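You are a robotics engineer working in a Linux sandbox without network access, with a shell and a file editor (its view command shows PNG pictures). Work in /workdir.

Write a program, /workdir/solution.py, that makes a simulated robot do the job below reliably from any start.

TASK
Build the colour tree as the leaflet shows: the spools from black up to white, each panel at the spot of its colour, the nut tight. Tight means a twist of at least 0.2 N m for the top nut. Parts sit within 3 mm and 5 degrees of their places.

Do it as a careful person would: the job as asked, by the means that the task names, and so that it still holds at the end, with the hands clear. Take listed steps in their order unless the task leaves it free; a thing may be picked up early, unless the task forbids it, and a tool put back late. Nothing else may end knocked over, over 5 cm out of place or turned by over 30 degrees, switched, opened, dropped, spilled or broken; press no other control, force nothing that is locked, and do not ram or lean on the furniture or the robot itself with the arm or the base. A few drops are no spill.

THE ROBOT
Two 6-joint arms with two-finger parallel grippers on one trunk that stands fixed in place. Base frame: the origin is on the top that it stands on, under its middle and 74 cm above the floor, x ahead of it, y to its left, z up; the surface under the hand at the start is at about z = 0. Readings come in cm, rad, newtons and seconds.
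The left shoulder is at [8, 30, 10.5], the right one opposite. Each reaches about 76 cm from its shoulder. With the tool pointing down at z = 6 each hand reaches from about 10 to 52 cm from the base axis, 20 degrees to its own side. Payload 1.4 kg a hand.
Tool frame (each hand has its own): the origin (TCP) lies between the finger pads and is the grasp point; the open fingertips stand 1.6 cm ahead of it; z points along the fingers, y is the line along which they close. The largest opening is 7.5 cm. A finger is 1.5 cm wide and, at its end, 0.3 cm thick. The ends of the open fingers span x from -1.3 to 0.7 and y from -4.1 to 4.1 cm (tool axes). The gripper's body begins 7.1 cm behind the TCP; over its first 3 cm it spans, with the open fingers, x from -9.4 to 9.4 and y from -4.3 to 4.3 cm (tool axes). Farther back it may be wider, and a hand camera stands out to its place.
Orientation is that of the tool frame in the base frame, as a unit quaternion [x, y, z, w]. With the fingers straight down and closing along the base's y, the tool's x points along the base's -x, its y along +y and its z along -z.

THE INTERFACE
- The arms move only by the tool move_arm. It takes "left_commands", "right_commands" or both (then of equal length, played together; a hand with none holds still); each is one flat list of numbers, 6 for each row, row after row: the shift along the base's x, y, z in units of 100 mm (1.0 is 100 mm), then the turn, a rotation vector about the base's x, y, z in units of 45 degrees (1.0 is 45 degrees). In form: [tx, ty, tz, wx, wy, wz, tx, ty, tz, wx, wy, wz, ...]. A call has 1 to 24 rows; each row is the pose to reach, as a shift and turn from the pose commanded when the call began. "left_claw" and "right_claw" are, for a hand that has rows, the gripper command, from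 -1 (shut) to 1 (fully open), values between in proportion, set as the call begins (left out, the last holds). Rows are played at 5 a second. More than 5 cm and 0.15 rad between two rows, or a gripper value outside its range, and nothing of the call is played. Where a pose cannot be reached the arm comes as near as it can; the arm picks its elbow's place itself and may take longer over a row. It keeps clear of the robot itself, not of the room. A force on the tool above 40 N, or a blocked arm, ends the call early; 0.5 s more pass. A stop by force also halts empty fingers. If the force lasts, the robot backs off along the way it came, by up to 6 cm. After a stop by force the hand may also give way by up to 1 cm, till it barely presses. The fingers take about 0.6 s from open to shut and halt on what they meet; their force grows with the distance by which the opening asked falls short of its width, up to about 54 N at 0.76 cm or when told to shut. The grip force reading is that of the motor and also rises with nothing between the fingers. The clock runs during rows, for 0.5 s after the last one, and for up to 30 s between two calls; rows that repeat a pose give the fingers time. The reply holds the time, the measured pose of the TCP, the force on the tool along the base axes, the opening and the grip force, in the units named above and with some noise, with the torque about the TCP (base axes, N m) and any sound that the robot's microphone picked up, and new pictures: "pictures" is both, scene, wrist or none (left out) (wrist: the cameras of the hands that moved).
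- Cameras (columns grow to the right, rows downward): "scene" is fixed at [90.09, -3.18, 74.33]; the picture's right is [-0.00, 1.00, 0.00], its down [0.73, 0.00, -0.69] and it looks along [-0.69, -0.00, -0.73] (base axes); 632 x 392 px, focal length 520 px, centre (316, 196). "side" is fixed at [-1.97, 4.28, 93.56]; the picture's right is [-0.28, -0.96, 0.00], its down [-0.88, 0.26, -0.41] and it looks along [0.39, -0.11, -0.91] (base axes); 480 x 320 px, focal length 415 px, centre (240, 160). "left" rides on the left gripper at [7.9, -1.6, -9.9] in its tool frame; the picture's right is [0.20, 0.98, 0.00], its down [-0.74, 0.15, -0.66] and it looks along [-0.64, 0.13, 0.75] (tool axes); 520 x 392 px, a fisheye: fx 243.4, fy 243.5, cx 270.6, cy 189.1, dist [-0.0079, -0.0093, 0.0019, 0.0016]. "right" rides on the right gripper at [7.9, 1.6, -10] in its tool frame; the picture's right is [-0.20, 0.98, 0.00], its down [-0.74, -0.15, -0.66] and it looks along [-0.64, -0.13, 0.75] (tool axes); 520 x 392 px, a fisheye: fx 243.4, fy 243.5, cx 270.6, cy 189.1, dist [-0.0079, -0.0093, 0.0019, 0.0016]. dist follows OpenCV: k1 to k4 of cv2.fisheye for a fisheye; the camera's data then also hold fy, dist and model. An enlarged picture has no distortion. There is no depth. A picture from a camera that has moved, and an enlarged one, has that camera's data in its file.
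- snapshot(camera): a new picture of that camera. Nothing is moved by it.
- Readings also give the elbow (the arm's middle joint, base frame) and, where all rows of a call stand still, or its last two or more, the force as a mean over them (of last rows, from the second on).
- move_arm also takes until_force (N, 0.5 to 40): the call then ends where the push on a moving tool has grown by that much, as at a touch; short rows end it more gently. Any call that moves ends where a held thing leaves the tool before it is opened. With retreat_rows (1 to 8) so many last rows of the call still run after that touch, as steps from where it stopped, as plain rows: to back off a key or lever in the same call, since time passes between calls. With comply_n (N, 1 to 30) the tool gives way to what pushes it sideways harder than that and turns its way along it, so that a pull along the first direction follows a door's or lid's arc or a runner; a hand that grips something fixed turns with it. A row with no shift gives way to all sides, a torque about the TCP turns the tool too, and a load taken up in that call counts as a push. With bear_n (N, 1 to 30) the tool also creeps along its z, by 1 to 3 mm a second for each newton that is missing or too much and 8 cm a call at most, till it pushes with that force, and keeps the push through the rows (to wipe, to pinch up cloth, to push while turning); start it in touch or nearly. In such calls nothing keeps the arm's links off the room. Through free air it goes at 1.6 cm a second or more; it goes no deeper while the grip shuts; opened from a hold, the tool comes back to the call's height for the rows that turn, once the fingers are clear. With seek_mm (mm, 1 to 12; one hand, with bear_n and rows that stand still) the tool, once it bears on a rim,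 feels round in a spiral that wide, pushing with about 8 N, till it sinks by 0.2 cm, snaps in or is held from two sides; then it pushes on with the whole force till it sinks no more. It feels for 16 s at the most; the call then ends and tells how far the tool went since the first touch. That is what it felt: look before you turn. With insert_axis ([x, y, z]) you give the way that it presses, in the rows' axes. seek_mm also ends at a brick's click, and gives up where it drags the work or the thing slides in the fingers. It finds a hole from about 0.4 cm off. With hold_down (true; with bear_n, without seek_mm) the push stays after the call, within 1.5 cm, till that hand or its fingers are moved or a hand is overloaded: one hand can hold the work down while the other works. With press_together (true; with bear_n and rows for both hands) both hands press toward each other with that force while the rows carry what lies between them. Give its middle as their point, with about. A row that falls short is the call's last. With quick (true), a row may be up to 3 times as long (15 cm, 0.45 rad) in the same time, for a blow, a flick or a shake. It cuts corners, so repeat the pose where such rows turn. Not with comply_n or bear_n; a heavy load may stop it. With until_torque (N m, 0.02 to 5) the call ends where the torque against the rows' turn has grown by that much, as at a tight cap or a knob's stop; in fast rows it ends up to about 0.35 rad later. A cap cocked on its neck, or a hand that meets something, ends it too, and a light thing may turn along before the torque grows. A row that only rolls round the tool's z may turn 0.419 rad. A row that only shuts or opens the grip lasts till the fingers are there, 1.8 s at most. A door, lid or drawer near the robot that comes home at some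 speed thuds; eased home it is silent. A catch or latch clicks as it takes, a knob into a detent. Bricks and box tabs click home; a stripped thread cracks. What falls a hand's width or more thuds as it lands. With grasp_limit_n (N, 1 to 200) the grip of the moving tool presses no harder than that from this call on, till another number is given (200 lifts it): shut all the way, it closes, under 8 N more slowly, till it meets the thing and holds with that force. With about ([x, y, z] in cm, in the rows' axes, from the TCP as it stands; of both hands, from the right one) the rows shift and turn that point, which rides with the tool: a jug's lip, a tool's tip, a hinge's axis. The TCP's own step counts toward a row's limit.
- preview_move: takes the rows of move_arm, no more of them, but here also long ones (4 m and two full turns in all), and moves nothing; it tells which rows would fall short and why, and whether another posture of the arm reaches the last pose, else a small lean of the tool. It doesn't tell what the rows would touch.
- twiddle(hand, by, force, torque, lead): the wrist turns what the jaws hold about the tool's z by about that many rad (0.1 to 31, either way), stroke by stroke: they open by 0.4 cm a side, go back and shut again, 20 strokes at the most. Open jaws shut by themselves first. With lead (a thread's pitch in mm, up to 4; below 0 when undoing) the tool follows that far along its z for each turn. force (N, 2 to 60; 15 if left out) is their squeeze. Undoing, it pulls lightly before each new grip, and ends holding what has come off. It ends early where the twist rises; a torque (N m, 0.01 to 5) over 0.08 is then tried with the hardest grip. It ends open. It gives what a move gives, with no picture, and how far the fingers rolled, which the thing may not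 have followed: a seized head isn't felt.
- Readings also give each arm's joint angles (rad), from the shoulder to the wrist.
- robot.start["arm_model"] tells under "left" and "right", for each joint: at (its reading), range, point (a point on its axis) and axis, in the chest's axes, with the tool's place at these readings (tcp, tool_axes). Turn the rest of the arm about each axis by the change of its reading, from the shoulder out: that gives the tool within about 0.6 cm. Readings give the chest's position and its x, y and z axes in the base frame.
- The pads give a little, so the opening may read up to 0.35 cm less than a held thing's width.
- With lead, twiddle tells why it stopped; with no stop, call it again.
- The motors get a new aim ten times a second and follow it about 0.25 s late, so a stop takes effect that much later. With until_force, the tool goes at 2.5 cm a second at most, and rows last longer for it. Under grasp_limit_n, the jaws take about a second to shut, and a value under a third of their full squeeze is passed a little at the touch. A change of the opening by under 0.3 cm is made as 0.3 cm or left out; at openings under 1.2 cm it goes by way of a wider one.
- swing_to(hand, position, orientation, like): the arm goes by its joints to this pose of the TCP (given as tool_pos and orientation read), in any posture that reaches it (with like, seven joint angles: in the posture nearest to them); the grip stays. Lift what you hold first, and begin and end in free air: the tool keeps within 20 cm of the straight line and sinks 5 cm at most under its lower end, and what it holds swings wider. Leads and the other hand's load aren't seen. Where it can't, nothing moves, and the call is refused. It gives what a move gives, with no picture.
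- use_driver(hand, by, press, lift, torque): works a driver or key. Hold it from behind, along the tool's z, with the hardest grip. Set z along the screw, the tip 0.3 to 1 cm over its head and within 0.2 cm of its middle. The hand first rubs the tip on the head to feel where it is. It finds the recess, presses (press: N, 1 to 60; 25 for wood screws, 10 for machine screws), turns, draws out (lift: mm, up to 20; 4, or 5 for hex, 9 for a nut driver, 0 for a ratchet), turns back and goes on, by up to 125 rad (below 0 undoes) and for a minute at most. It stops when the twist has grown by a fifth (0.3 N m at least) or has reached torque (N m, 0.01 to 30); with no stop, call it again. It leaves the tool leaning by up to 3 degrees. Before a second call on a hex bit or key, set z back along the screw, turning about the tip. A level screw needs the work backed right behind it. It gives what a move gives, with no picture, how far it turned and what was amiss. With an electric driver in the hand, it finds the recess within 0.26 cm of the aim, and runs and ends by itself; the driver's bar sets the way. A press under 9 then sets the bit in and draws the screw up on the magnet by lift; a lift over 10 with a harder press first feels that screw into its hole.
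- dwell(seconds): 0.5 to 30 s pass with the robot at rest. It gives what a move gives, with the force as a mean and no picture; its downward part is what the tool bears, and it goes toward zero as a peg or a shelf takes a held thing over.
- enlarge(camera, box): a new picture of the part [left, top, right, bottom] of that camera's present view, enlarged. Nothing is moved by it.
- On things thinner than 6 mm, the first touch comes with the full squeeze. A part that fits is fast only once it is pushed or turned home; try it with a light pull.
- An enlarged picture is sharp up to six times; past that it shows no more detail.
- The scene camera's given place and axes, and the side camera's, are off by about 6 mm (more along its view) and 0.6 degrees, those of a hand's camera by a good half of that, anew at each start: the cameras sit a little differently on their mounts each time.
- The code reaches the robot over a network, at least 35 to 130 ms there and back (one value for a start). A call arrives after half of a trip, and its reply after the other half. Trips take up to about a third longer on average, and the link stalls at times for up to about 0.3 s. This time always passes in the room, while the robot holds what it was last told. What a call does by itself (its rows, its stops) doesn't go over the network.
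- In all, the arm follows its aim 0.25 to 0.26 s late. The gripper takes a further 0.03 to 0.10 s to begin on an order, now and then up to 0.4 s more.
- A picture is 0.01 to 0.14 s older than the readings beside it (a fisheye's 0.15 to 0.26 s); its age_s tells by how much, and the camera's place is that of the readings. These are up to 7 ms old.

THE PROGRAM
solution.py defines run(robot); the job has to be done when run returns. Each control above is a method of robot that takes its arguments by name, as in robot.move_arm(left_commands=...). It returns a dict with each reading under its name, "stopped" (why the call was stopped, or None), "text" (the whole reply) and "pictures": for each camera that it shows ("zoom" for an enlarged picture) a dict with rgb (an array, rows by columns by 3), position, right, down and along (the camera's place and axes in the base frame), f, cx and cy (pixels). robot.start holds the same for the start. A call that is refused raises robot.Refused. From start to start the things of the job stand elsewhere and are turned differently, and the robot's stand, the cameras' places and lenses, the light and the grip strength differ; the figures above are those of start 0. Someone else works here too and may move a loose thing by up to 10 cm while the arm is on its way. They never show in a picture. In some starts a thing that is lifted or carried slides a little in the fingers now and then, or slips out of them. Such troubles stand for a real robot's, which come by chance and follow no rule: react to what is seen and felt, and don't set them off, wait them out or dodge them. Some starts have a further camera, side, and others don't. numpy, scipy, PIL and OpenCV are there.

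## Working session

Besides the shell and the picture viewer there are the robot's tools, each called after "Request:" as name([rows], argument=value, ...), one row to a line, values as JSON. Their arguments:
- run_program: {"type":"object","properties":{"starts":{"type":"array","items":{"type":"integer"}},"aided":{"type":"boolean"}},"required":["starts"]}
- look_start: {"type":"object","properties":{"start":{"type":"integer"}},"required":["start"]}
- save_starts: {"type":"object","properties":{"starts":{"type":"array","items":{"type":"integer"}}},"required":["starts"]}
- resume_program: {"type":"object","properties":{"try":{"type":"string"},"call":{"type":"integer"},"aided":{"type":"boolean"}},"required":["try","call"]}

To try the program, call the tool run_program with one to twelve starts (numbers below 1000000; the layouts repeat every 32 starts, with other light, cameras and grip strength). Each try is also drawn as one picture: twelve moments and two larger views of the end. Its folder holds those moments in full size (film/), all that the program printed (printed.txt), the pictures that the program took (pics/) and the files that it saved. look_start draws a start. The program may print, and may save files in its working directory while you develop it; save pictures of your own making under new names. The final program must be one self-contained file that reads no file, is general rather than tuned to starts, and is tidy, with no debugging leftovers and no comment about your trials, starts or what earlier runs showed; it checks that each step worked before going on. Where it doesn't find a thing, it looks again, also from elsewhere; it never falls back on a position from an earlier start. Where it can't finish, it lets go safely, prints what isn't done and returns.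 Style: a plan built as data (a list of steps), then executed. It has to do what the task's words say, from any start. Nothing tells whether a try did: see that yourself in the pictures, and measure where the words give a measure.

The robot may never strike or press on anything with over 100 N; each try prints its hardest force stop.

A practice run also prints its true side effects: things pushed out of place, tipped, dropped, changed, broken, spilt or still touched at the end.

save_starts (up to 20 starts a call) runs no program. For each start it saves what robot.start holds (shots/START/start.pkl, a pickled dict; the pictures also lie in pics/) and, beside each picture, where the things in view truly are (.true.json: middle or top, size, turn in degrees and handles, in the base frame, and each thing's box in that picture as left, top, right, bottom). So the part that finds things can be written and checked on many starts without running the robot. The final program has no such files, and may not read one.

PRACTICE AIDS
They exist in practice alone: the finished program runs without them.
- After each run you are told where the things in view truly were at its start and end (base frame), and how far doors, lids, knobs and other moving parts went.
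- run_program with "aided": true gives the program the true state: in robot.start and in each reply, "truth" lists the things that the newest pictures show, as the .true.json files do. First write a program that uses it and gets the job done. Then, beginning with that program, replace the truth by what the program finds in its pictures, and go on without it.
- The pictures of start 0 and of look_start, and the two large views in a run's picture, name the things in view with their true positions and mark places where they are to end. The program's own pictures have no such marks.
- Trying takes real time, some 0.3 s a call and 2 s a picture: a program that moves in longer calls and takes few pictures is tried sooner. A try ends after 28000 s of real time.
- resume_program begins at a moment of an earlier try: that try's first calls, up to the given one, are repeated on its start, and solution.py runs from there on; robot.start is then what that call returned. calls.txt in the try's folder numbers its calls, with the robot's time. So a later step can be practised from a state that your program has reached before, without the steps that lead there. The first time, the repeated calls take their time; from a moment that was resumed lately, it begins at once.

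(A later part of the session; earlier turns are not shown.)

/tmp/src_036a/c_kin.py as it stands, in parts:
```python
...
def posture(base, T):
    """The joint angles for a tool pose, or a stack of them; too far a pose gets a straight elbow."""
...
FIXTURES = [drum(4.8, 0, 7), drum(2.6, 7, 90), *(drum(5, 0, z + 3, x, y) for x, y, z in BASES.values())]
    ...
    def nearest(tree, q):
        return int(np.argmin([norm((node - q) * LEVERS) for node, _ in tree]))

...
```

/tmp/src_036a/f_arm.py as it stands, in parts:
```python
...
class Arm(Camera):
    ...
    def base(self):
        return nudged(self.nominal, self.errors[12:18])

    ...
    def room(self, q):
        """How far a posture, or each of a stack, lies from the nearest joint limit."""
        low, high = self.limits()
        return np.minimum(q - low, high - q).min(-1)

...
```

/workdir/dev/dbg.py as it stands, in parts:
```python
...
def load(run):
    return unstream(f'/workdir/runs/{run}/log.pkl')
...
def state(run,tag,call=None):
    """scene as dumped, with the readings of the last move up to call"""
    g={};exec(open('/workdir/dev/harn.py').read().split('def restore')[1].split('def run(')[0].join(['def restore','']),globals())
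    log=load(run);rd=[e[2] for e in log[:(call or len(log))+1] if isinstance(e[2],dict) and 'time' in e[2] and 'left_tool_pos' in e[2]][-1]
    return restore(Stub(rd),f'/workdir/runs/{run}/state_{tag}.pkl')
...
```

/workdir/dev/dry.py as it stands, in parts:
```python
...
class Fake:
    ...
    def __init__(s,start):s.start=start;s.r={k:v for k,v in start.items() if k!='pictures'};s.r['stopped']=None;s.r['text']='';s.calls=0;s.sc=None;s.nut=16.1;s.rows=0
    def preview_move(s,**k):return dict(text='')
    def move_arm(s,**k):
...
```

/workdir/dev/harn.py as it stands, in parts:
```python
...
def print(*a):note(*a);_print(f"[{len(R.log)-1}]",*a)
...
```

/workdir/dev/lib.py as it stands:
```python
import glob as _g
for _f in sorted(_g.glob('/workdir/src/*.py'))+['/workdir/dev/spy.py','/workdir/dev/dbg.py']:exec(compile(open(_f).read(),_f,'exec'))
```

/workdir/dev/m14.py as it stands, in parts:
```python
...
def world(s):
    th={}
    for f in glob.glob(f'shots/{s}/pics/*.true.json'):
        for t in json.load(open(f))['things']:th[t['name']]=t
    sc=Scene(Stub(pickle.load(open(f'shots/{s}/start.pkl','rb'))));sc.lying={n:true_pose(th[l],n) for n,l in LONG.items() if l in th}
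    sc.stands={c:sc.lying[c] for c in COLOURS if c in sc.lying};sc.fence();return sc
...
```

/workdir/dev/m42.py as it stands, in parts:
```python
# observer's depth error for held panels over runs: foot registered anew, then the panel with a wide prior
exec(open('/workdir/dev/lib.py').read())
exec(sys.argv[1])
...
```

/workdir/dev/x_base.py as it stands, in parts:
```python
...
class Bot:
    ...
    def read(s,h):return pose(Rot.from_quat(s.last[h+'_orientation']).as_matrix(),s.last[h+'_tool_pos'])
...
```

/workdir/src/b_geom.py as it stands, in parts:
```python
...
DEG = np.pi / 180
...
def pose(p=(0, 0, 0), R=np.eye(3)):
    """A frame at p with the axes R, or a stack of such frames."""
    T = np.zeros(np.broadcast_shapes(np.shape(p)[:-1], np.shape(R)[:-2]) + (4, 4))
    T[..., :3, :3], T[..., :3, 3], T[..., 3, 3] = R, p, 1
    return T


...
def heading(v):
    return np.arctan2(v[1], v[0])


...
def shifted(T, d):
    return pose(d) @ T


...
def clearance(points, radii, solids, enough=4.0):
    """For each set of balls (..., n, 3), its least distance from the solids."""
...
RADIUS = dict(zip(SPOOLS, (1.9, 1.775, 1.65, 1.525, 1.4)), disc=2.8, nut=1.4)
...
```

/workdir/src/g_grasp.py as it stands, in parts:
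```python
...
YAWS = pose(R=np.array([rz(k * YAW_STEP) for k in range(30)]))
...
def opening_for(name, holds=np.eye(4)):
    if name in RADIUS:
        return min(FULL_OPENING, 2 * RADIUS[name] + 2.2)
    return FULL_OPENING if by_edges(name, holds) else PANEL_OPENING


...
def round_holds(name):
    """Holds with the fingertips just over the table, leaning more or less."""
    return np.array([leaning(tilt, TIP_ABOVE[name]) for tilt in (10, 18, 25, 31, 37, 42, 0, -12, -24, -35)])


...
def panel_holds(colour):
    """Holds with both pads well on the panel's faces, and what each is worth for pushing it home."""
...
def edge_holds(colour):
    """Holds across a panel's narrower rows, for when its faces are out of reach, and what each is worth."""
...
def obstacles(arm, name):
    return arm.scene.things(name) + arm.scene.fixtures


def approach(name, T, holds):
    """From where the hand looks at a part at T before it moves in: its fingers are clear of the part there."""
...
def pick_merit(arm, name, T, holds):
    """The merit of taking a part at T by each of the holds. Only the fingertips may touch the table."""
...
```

View /workdir/runs/036_start40/film/11_1128s.png

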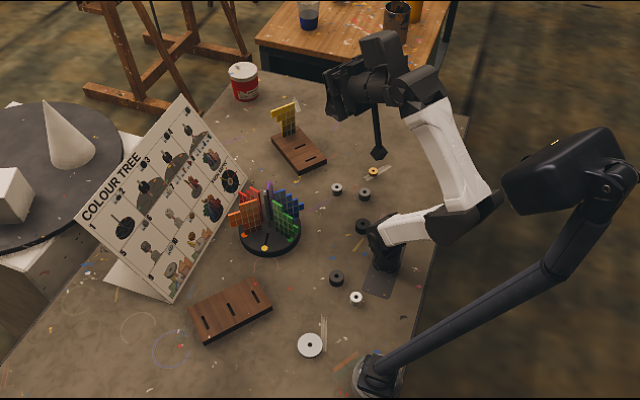

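```bash
cd /workdir; export OMP_NUM_THREADS=1 OPENBLAS_NUM_THREADS=1; cat > dev/m43.py <<'E'
exec(open('/workdir/dev/lib.py').read())
sc=state('036_start40',7,726);c='yellow';T=sc.lying[c];a=sc.arms[1];print(T[:3,3],heading(T[:3,0])/DEG,a.errors[:6]/DEG,a.base()[:3,3])
for nm,(H,_) in(('face',panel_holds(c)),('edge',edge_holds(c))):
    m=pick_merit(a,c,T,H);tools=T@H;W=np.stack([approach(c,T,H),tools,shifted(tools,3*Z)],1);q=posture(a.base(),W);room=a.room(q)
    print(nm,len(H),np.isfinite(m).sum())
    for k in np.argsort(-room.min(1))[:9]:
        print('  ',H[k][:3,3],'z',tools[k][:3,2],'room',room[k],'q',q[k,1],nearest(a,q[k,1],opening_for(c,H[k]))[:2],nearest(a,q[k,0],opening_for(c,H[k]))[:1],m[k])
print([e[2]['text'][:200] for e in load('036_start40')[720:730] if e[0]=='preview_move'])
E
python3 dev/m43.py
cat > dev/m44.py <<'E'
# where on an empty table can a turned part be picked?
exec(open('/workdir/dev/m14.py').read().split("if __name__")[0])
sc=world(6);sc.lying={'foot':pose((200,0,0))};sc.stands={};sc.fixtures=FIXTURES
for name in sys.argv[1:]:
    H=(YAWS@round_holds(name)[:,None]).reshape(-1,4,4);print(name)
    for x in range(66,-12,-3):
        print(f'{x:3d} '+''.join('#' if clearance(np.array([[x,y,1.]]),RADIUS[name],FIXTURES)<0 else '.lrb'[sum(k*np.isfinite(pick_merit(a,name,pose((x,y,0)),H)).any() for k,a in zip((1,2),sc.arms))] for y in range(78,-2,-2)))
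E
python3 dev/m44.py disc
```

```text
[ 45.28 -62.8    0.6 ] 51.79644728462004 [-0.04  0.2  -0.35 -2.25  0.54 -0.2 ] [  4.98 -29.75  10.52]
face 707 0
   [ 3.8  0.  12.3] z [ 0.12  0.08 -0.99] room [-0.39 -0.31 -0.36] q [-0.57  1.08  0.24  1.78 -0.12 -1.47] [(0.01, 'yellow'), (1.35, 'leaf')] [(2.49, 'fix')] -inf
   [ 3.8  0.  11.4] z [ 0.12  0.08 -0.99] room [-0.39 -0.31 -0.35] q [-0.57  1.1   0.24  1.77 -0.12 -1.47] [(-0.49, 'yellow'), (0.9, 'leaf')] [(2.48, 'fix')] -inf
   [ 3.8  0.  12.3] z [ 0.03 -0.03 -1.  ] room [-0.4  -0.32 -0.36] q [-0.52  1.09  0.24  1.78  0.02 -1.43] [(0.09, 'yellow'), (0.59, 'leaf')] [(2.54, 'fix')] -inf
   [ 3.   0.  12.3] z [ 0.12  0.08 -0.99] room [-0.4  -0.32 -0.36] q [-0.58  1.08  0.24  1.78 -0.13 -1.49] [(0.0, 'yellow'), (1.77, 'leaf')] [(2.49, 'fix')] -inf
   [ 3.   0.  12.3] z [ 0.03 -0.03 -1.  ] room [-0.4  -0.32 -0.36] q [-0.54  1.09  0.24  1.78  0.02 -1.44] [(0.06, 'yellow'), (0.98, 'leaf')] [(2.54, 'fix')] -inf
   [ 3.8  0.  12.3] z [ 0.12  0.08 -0.99] room [-0.4  -0.32 -0.36] q [-0.74  1.1   0.24  1.78 -0.13  1.5 ] [(-0.52, 'yellow'), (3.11, 'fix')] [(2.56, 'yellow')] -inf
   [ 3.8  0.  11.4] z [ 0.03 -0.03 -1.  ] room [-0.4  -0.31 -0.35] q [-0.52  1.11  0.24  1.77  0.02 -1.43] [(-0.36, 'yellow'), (0.14, 'leaf')] [(2.53, 'fix')] -inf
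   [-0.2  0.  12.3] z [ 0.03 -0.03 -1.  ] room [-0.4  -0.32 -0.37] q [-0.77  1.09  0.24  1.79  0.01  1.46] [(0.04, 'yellow'), (3.05, 'fix')] [(2.54, 'fix')] -inf
   [-0.2  0.   9.3] z [ 0.03 -0.03 -1.  ] room [-0.4  -0.31 -0.32] q [-0.77  1.14  0.24  1.74  0.01  1.46] [(-1.26, 'yellow'), (3.34, 'fix')] [(2.54, 'fix')] -inf
edge 566 0
   [1.25 1.38 9.04] z [ 0.77 -0.6  -0.22] room [0.35 0.53 0.58] q [-0.65  0.28  2.27 -0.75  0.01 -0.01] [(-0.25, 'stand'), (0.33, 'yellow')] [(2.57, 'stand')] -inf
   [0.5  0.82 6.31] z [ 0.77 -0.6  -0.22] room [0.33 0.53 0.57] q [-0.68  0.38  2.27 -0.85 -0.01 -0.01] [(-2.98, 'stand'), (-0.91, 'table')] [(0.19, 'table')] -inf
   [0.5  0.82 5.71] z [ 0.77 -0.6  -0.22] room [0.33 0.52 0.56] q [-0.68  0.4   2.28 -0.88 -0.01 -0.01] [(-2.62, 'stand'), (-1.51, 'table')] [(-0.41, 'table')] -inf
   [0.5  0.82 5.11] z [ 0.77 -0.6  -0.22] room [0.32 0.52 0.55] q [-0.68  0.42  2.28 -0.9  -0.01 -0.01] [(-2.11, 'table'), (-2.02, 'stand')] [(-1.01, 'table')] -inf
   [0.5  0.82 4.51] z [ 0.77 -0.6  -0.22] room [0.31 0.52 0.54] q [-0.68  0.44  2.28 -0.92 -0.01 -0.01] [(-2.71, 'table'), (-1.88, 'stand')] [(-1.61, 'table')] -inf
   [0.5  1.38 6.64] z [ 0.77 -0.6  -0.22] room [0.31 0.51 0.55] q [-0.68  0.36  2.29 -0.85 -0.01 -0.01] [(-2.65, 'stand'), (-0.61, 'table')] [(0.5, 'table')] -inf
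   [0.5  0.82 3.91] z [ 0.77 -0.6  -0.22] room [0.31 0.51 0.54] q [-0.68  0.46  2.29 -0.95 -0.01 -0.01] [(-3.31, 'table'), (-1.92, 'stand')] [(-2.2, 'table')] -inf
   [0.5  1.38 6.04] z [ 0.77 -0.6  -0.22] room [0.31 0.5  0.54] q [-0.68  0.38  2.3  -0.87 -0.01 -0.01] [(-2.95, 'stand'), (-1.21, 'table')] [(-0.1, 'table')] -inf
   [0.5  0.82 3.31] z [ 0.77 -0.6  -0.22] room [0.31 0.51 0.53] q [-0.68  0.49  2.29 -0.97 -0.01 -0.01] [(-3.91, 'table'), (-1.8, 'stand')] [(-2.8, 'table')] -inf
[]
disc
 66 .............lllllllllllllllllllllll....
 63 ..........lllllllllllllllllllllllllllll.
 60 .......llllllllllllllllllllllllllllllbbb
 57 .....llllllllllllllllllllllllllllllbbbbb
 54 ...llllllllllllllllllllllllllllllbbbbbbb
 51 ..llllllllllllllllllllllllllllllbbbbbbbb
 48 llllllllllllllllllllllllllllllbbbbbbbbbb
 45 lllllllllllllllllllllllllllllbbbbbbbbbbb
 42 llllllllllllllllllllllllllllbbbbbbbbbbbb
 39 lllllllllllllllllllllllllllbbbbbbbbbbbbb
 36 llllllllllllllllllllllllllbbbbbbbbbbbbbb
 33 lllllllllllllllllllllllllbbbbbbbbbbbbbbb
 30 lllllllllllllllllllllllllbbbbbbbbbbbbbbb
 27 llllllllllllllllllllllllbbbbbbbbbbbbbbbb
 24 llllllllllllllllllllllllbbbbbbbbbbbbbbbb
 21 lllllllllllllllllllllllbbbbbbbbbbbbbbbbb
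 18 lllllllllllllllllllllllbbbbbbbbbbbbbbbbb
 15 llllllllllllllllllllllllllbbbbbbbbbbbbbb
 12 llllllllllllllllllllll#####bbbbbbbbbbbbb
  9 lllllllllllllllllllll#######bbbbbbbbbbbb
  6 llllllllllllllllllll.#######rbbbbbbbb###
  3 llllllllllllllllllll.#######lbbbbbbb####
  0 lllllllllllllllllllll.#####lllbbbbbl####
 -3 llllllllllllllllllllll......lllbbbl.####
 -6 llllllllllllllllllllll.....llllbbll..###
 -9 lllllllllllllllllllll.......llllblbrrrr.
```

```bash
cd /workdir; export OMP_NUM_THREADS=1 OPENBLAS_NUM_THREADS=1; cat > dev/m43.py <<'E'
exec(open('/workdir/dev/lib.py').read())
sc=state('036_start40',7,726);c='yellow';T=sc.lying[c];a=sc.arms[1]
H=edge_holds(c)[0];m=pick_merit(a,c,T,H);tools=T@H;W=np.stack([approach(c,T,H),tools,shifted(tools,3*Z)],1);q=posture(a.base(),W);room=a.room(q)
free=a.clearance(q,obstacles(a,c),7.5);v=np.minimum(room.min(1)/.12,free.min(1))
for k in np.argsort(-v)[:8]:
    print('  ',H[k][:3,3],'z',tools[k][:3,2],'x',tools[k][:3,0],'room',room[k],'free',free[k],nearest(a,q[k,free[k].argmin()],7.5)[:2],m[k])
print({c:(T[:3,3],round(heading(T[:3,0])/DEG)) for c,T in sc.stands.items()})
L=load('036_start70')
for i in (196,202,207):print(L[i][2].get('text','')[:330].replace('\n',' '))
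E
python3 dev/m43.py
```

```text
   [1.25 1.38 9.04] z [ 0.77 -0.6  -0.22] x [-0.17  0.14 -0.98] room [0.35 0.53 0.58] free [ 2.57 -0.25  2.75] [(-0.25, 'stand'), (0.33, 'yellow')] -inf
   [0.5  1.38 4.84] z [ 0.77 -0.6  -0.22] x [-0.17  0.14 -0.98] room [0.29 0.49 0.52] free [ 1.41 -1.75 -1.45] [(-2.41, 'table'), (-1.75, 'stand')] -inf
   [0.5  1.25 3.91] z [ 0.79 -0.62  0.04] x [ 0.03 -0.03 -1.  ] room [-0.15  0.    0.12] free [ 0.79 -1.79 -1.71] [(-6.26, 'table'), (-1.79, 'stand')] -inf
   [0.5  1.25 2.71] z [ 0.79 -0.62  0.04] x [ 0.03 -0.03 -1.  ] room [-0.21 -0.04  0.07] free [-0.41 -1.69 -1.81] [(-4.46, 'table'), (-1.81, 'stand')] -inf
   [0.5  0.82 4.51] z [ 0.77 -0.6  -0.22] x [-0.17  0.14 -0.98] room [0.31 0.52 0.54] free [ 0.86 -1.88 -1.78] [(-2.71, 'table'), (-1.88, 'stand')] -inf
   [0.5 0.8 2.5] z [ 0.79 -0.62  0.04] x [ 0.03 -0.03 -1.  ] room [-0.2  -0.03  0.08] free [-0.62 -1.9  -1.6 ] [(-6.35, 'table'), (-1.9, 'stand')] -inf
   [0.5  1.38 1.84] z [ 0.77 -0.6  -0.22] x [-0.17  0.14 -0.98] room [0.27 0.46 0.5 ] free [ 0.25 -1.99 -1.75] [(-5.4, 'table'), (-1.99, 'stand')] -inf
   [0.5 0.8 3.7] z [ 0.79 -0.62  0.04] x [ 0.03 -0.03 -1.  ] room [-0.15  0.01  0.12] free [ 0.58 -2.   -1.6 ] [(-6.45, 'table'), (-2.0, 'stand')] -inf
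{'red': (array([ 40.46, -59.31,   0.58]), 52), 'orange': (array([35.34, -3.9 ,  0.6 ]), -39), 'yellow': (array([ 45.28, -62.8 ,   0.6 ]), 52), 'green': (array([ 35.54, -55.74,   0.54]), 51), 'blue': (array([31.81, -8.67,  0.55]), -39), 'purple': (array([39.44,  0.82,  0.59]), -38)}
```

```bash
cd /workdir; for r in runs/034* runs/035* runs/036*; do echo $r $(stat -c %y $r/state_2.pkl 2>/dev/null | cut -c12-19) $(stat -c %y $r/notes.txt | cut -c12-19) $(stat -c %y $r/film.png | cut -c12-19) $(wc -l < $r/calls.txt) pics $(ls $r/pics | grep -c png) $(tail -1 $r/notes.txt | cut -c1-20); done; free -m; nproc; df -h /workdir | tail -1
```

```text
runs/034_start32 06:44:30 07:46:07 00:00:00 1627 pics 1005 [1627] cpu 221
runs/034_start34 06:43:53 08:15:24 00:00:00 2582 pics 1763 [2582] cpu 410
runs/034_start35 06:41:23 07:42:42 00:00:00 1636 pics 1133 [1636] cpu 217
runs/034_start36 06:40:59 07:26:19 00:00:00 1455 pics 1033 [1455] cpu 204
runs/034_start37 06:44:51 07:47:44 00:00:00 1593 pics 1077 [1593] cpu 227
runs/034_start38 06:41:44 06:59:20 00:00:00 568 pics 379 [568] cpu 288
runs/034_start39 06:54:09 07:10:34 00:00:00 525 pics 357 [525] cpu 264
runs/034_start41 06:47:35 07:08:30 00:00:00 559 pics 363 [559] cpu 411
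runs/034_start42 06:51:13 07:48:21 00:00:00 1519 pics 971 [1519] cpu 305
runs/034_start43 06:41:51 07:40:28 00:00:00 1528 pics 1005 [1528] cpu 209
runs/035_start36 08:30:08 10:17:40 00:00:00 1985 pics 1292 [1985] cpu 323
runs/035_start38 08:45:51 09:39:59 00:00:00 633 pics 387 [633] cpu 688
runs/035_start41 08:40:11 10:20:20 00:00:00 2163 pics 1593 [2163] cpu 388
runs/035_start66 08:35:52 10:04:06 00:00:00 1662 pics 1098 [1662] cpu 288
runs/035_start70 08:43:04 10:00:59 00:00:00 1507 pics 990 [1507] cpu 230
runs/035_start76 08:33:02 10:45:28 00:00:00 2549 pics 1734 [2549] cpu 442
runs/035_start77 08:30:07 09:34:39 00:00:00 1490 pics 950 [1490] cpu 256
runs/036_start38 12:28:27 00:00:00 1026 pics 629 [1026] cpu 775
runs/036_start40 12:06:13 00:00:00 893 pics 532 [893] cpu 231
runs/036_start41 11:24:06 13:37:03 00:00:00 2411 pics 1162 [2411] cpu 306
runs/036_start66 12:45:54 00:00:00 963 pics 590 [963] cpu 949
runs/036_start70 11:44:13 00:00:00 650 pics 368 [650] cpu 301
               total        used        free      shared  buff/cache   available
Mem:            3984         366        2907          13         975        3617
Swap:              0           0           0
2
/dev/vda        252G   18G   64G  23% /
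```

```bash
cd /workdir && ls && wc -l src/*.py && cat build.sh && ls runs | tail -15
```

```text
build.sh
dev
mont.py
pics
runs
shots
solution.py
src
start0
    18 src/a_head.py
   258 src/b_geom.py
   144 src/c_kin.py
   351 src/d_vision.py
   170 src/e_find.py
   388 src/f_arm.py
   250 src/g_grasp.py
   438 src/h_skills.py
    97 src/i_survey.py
   153 src/j_plan.py
  2267 total
#!/bin/bash
# build.sh            -> final program
# build.sh dev/exp.py -> program + spy + experiment
cd /workdir
if [ -z "$1" ]; then cat src/*.py > solution.py; else cat src/*.py dev/spy.py "$@" > solution.py; fi
python3 -c "import ast;ast.parse(open('solution.py').read())"
034_start41
034_start42
034_start43
035_start36
035_start38
035_start41
035_start66
035_start70
035_start76
035_start77
036_start38
036_start40
036_start41
036_start66
036_start70
```

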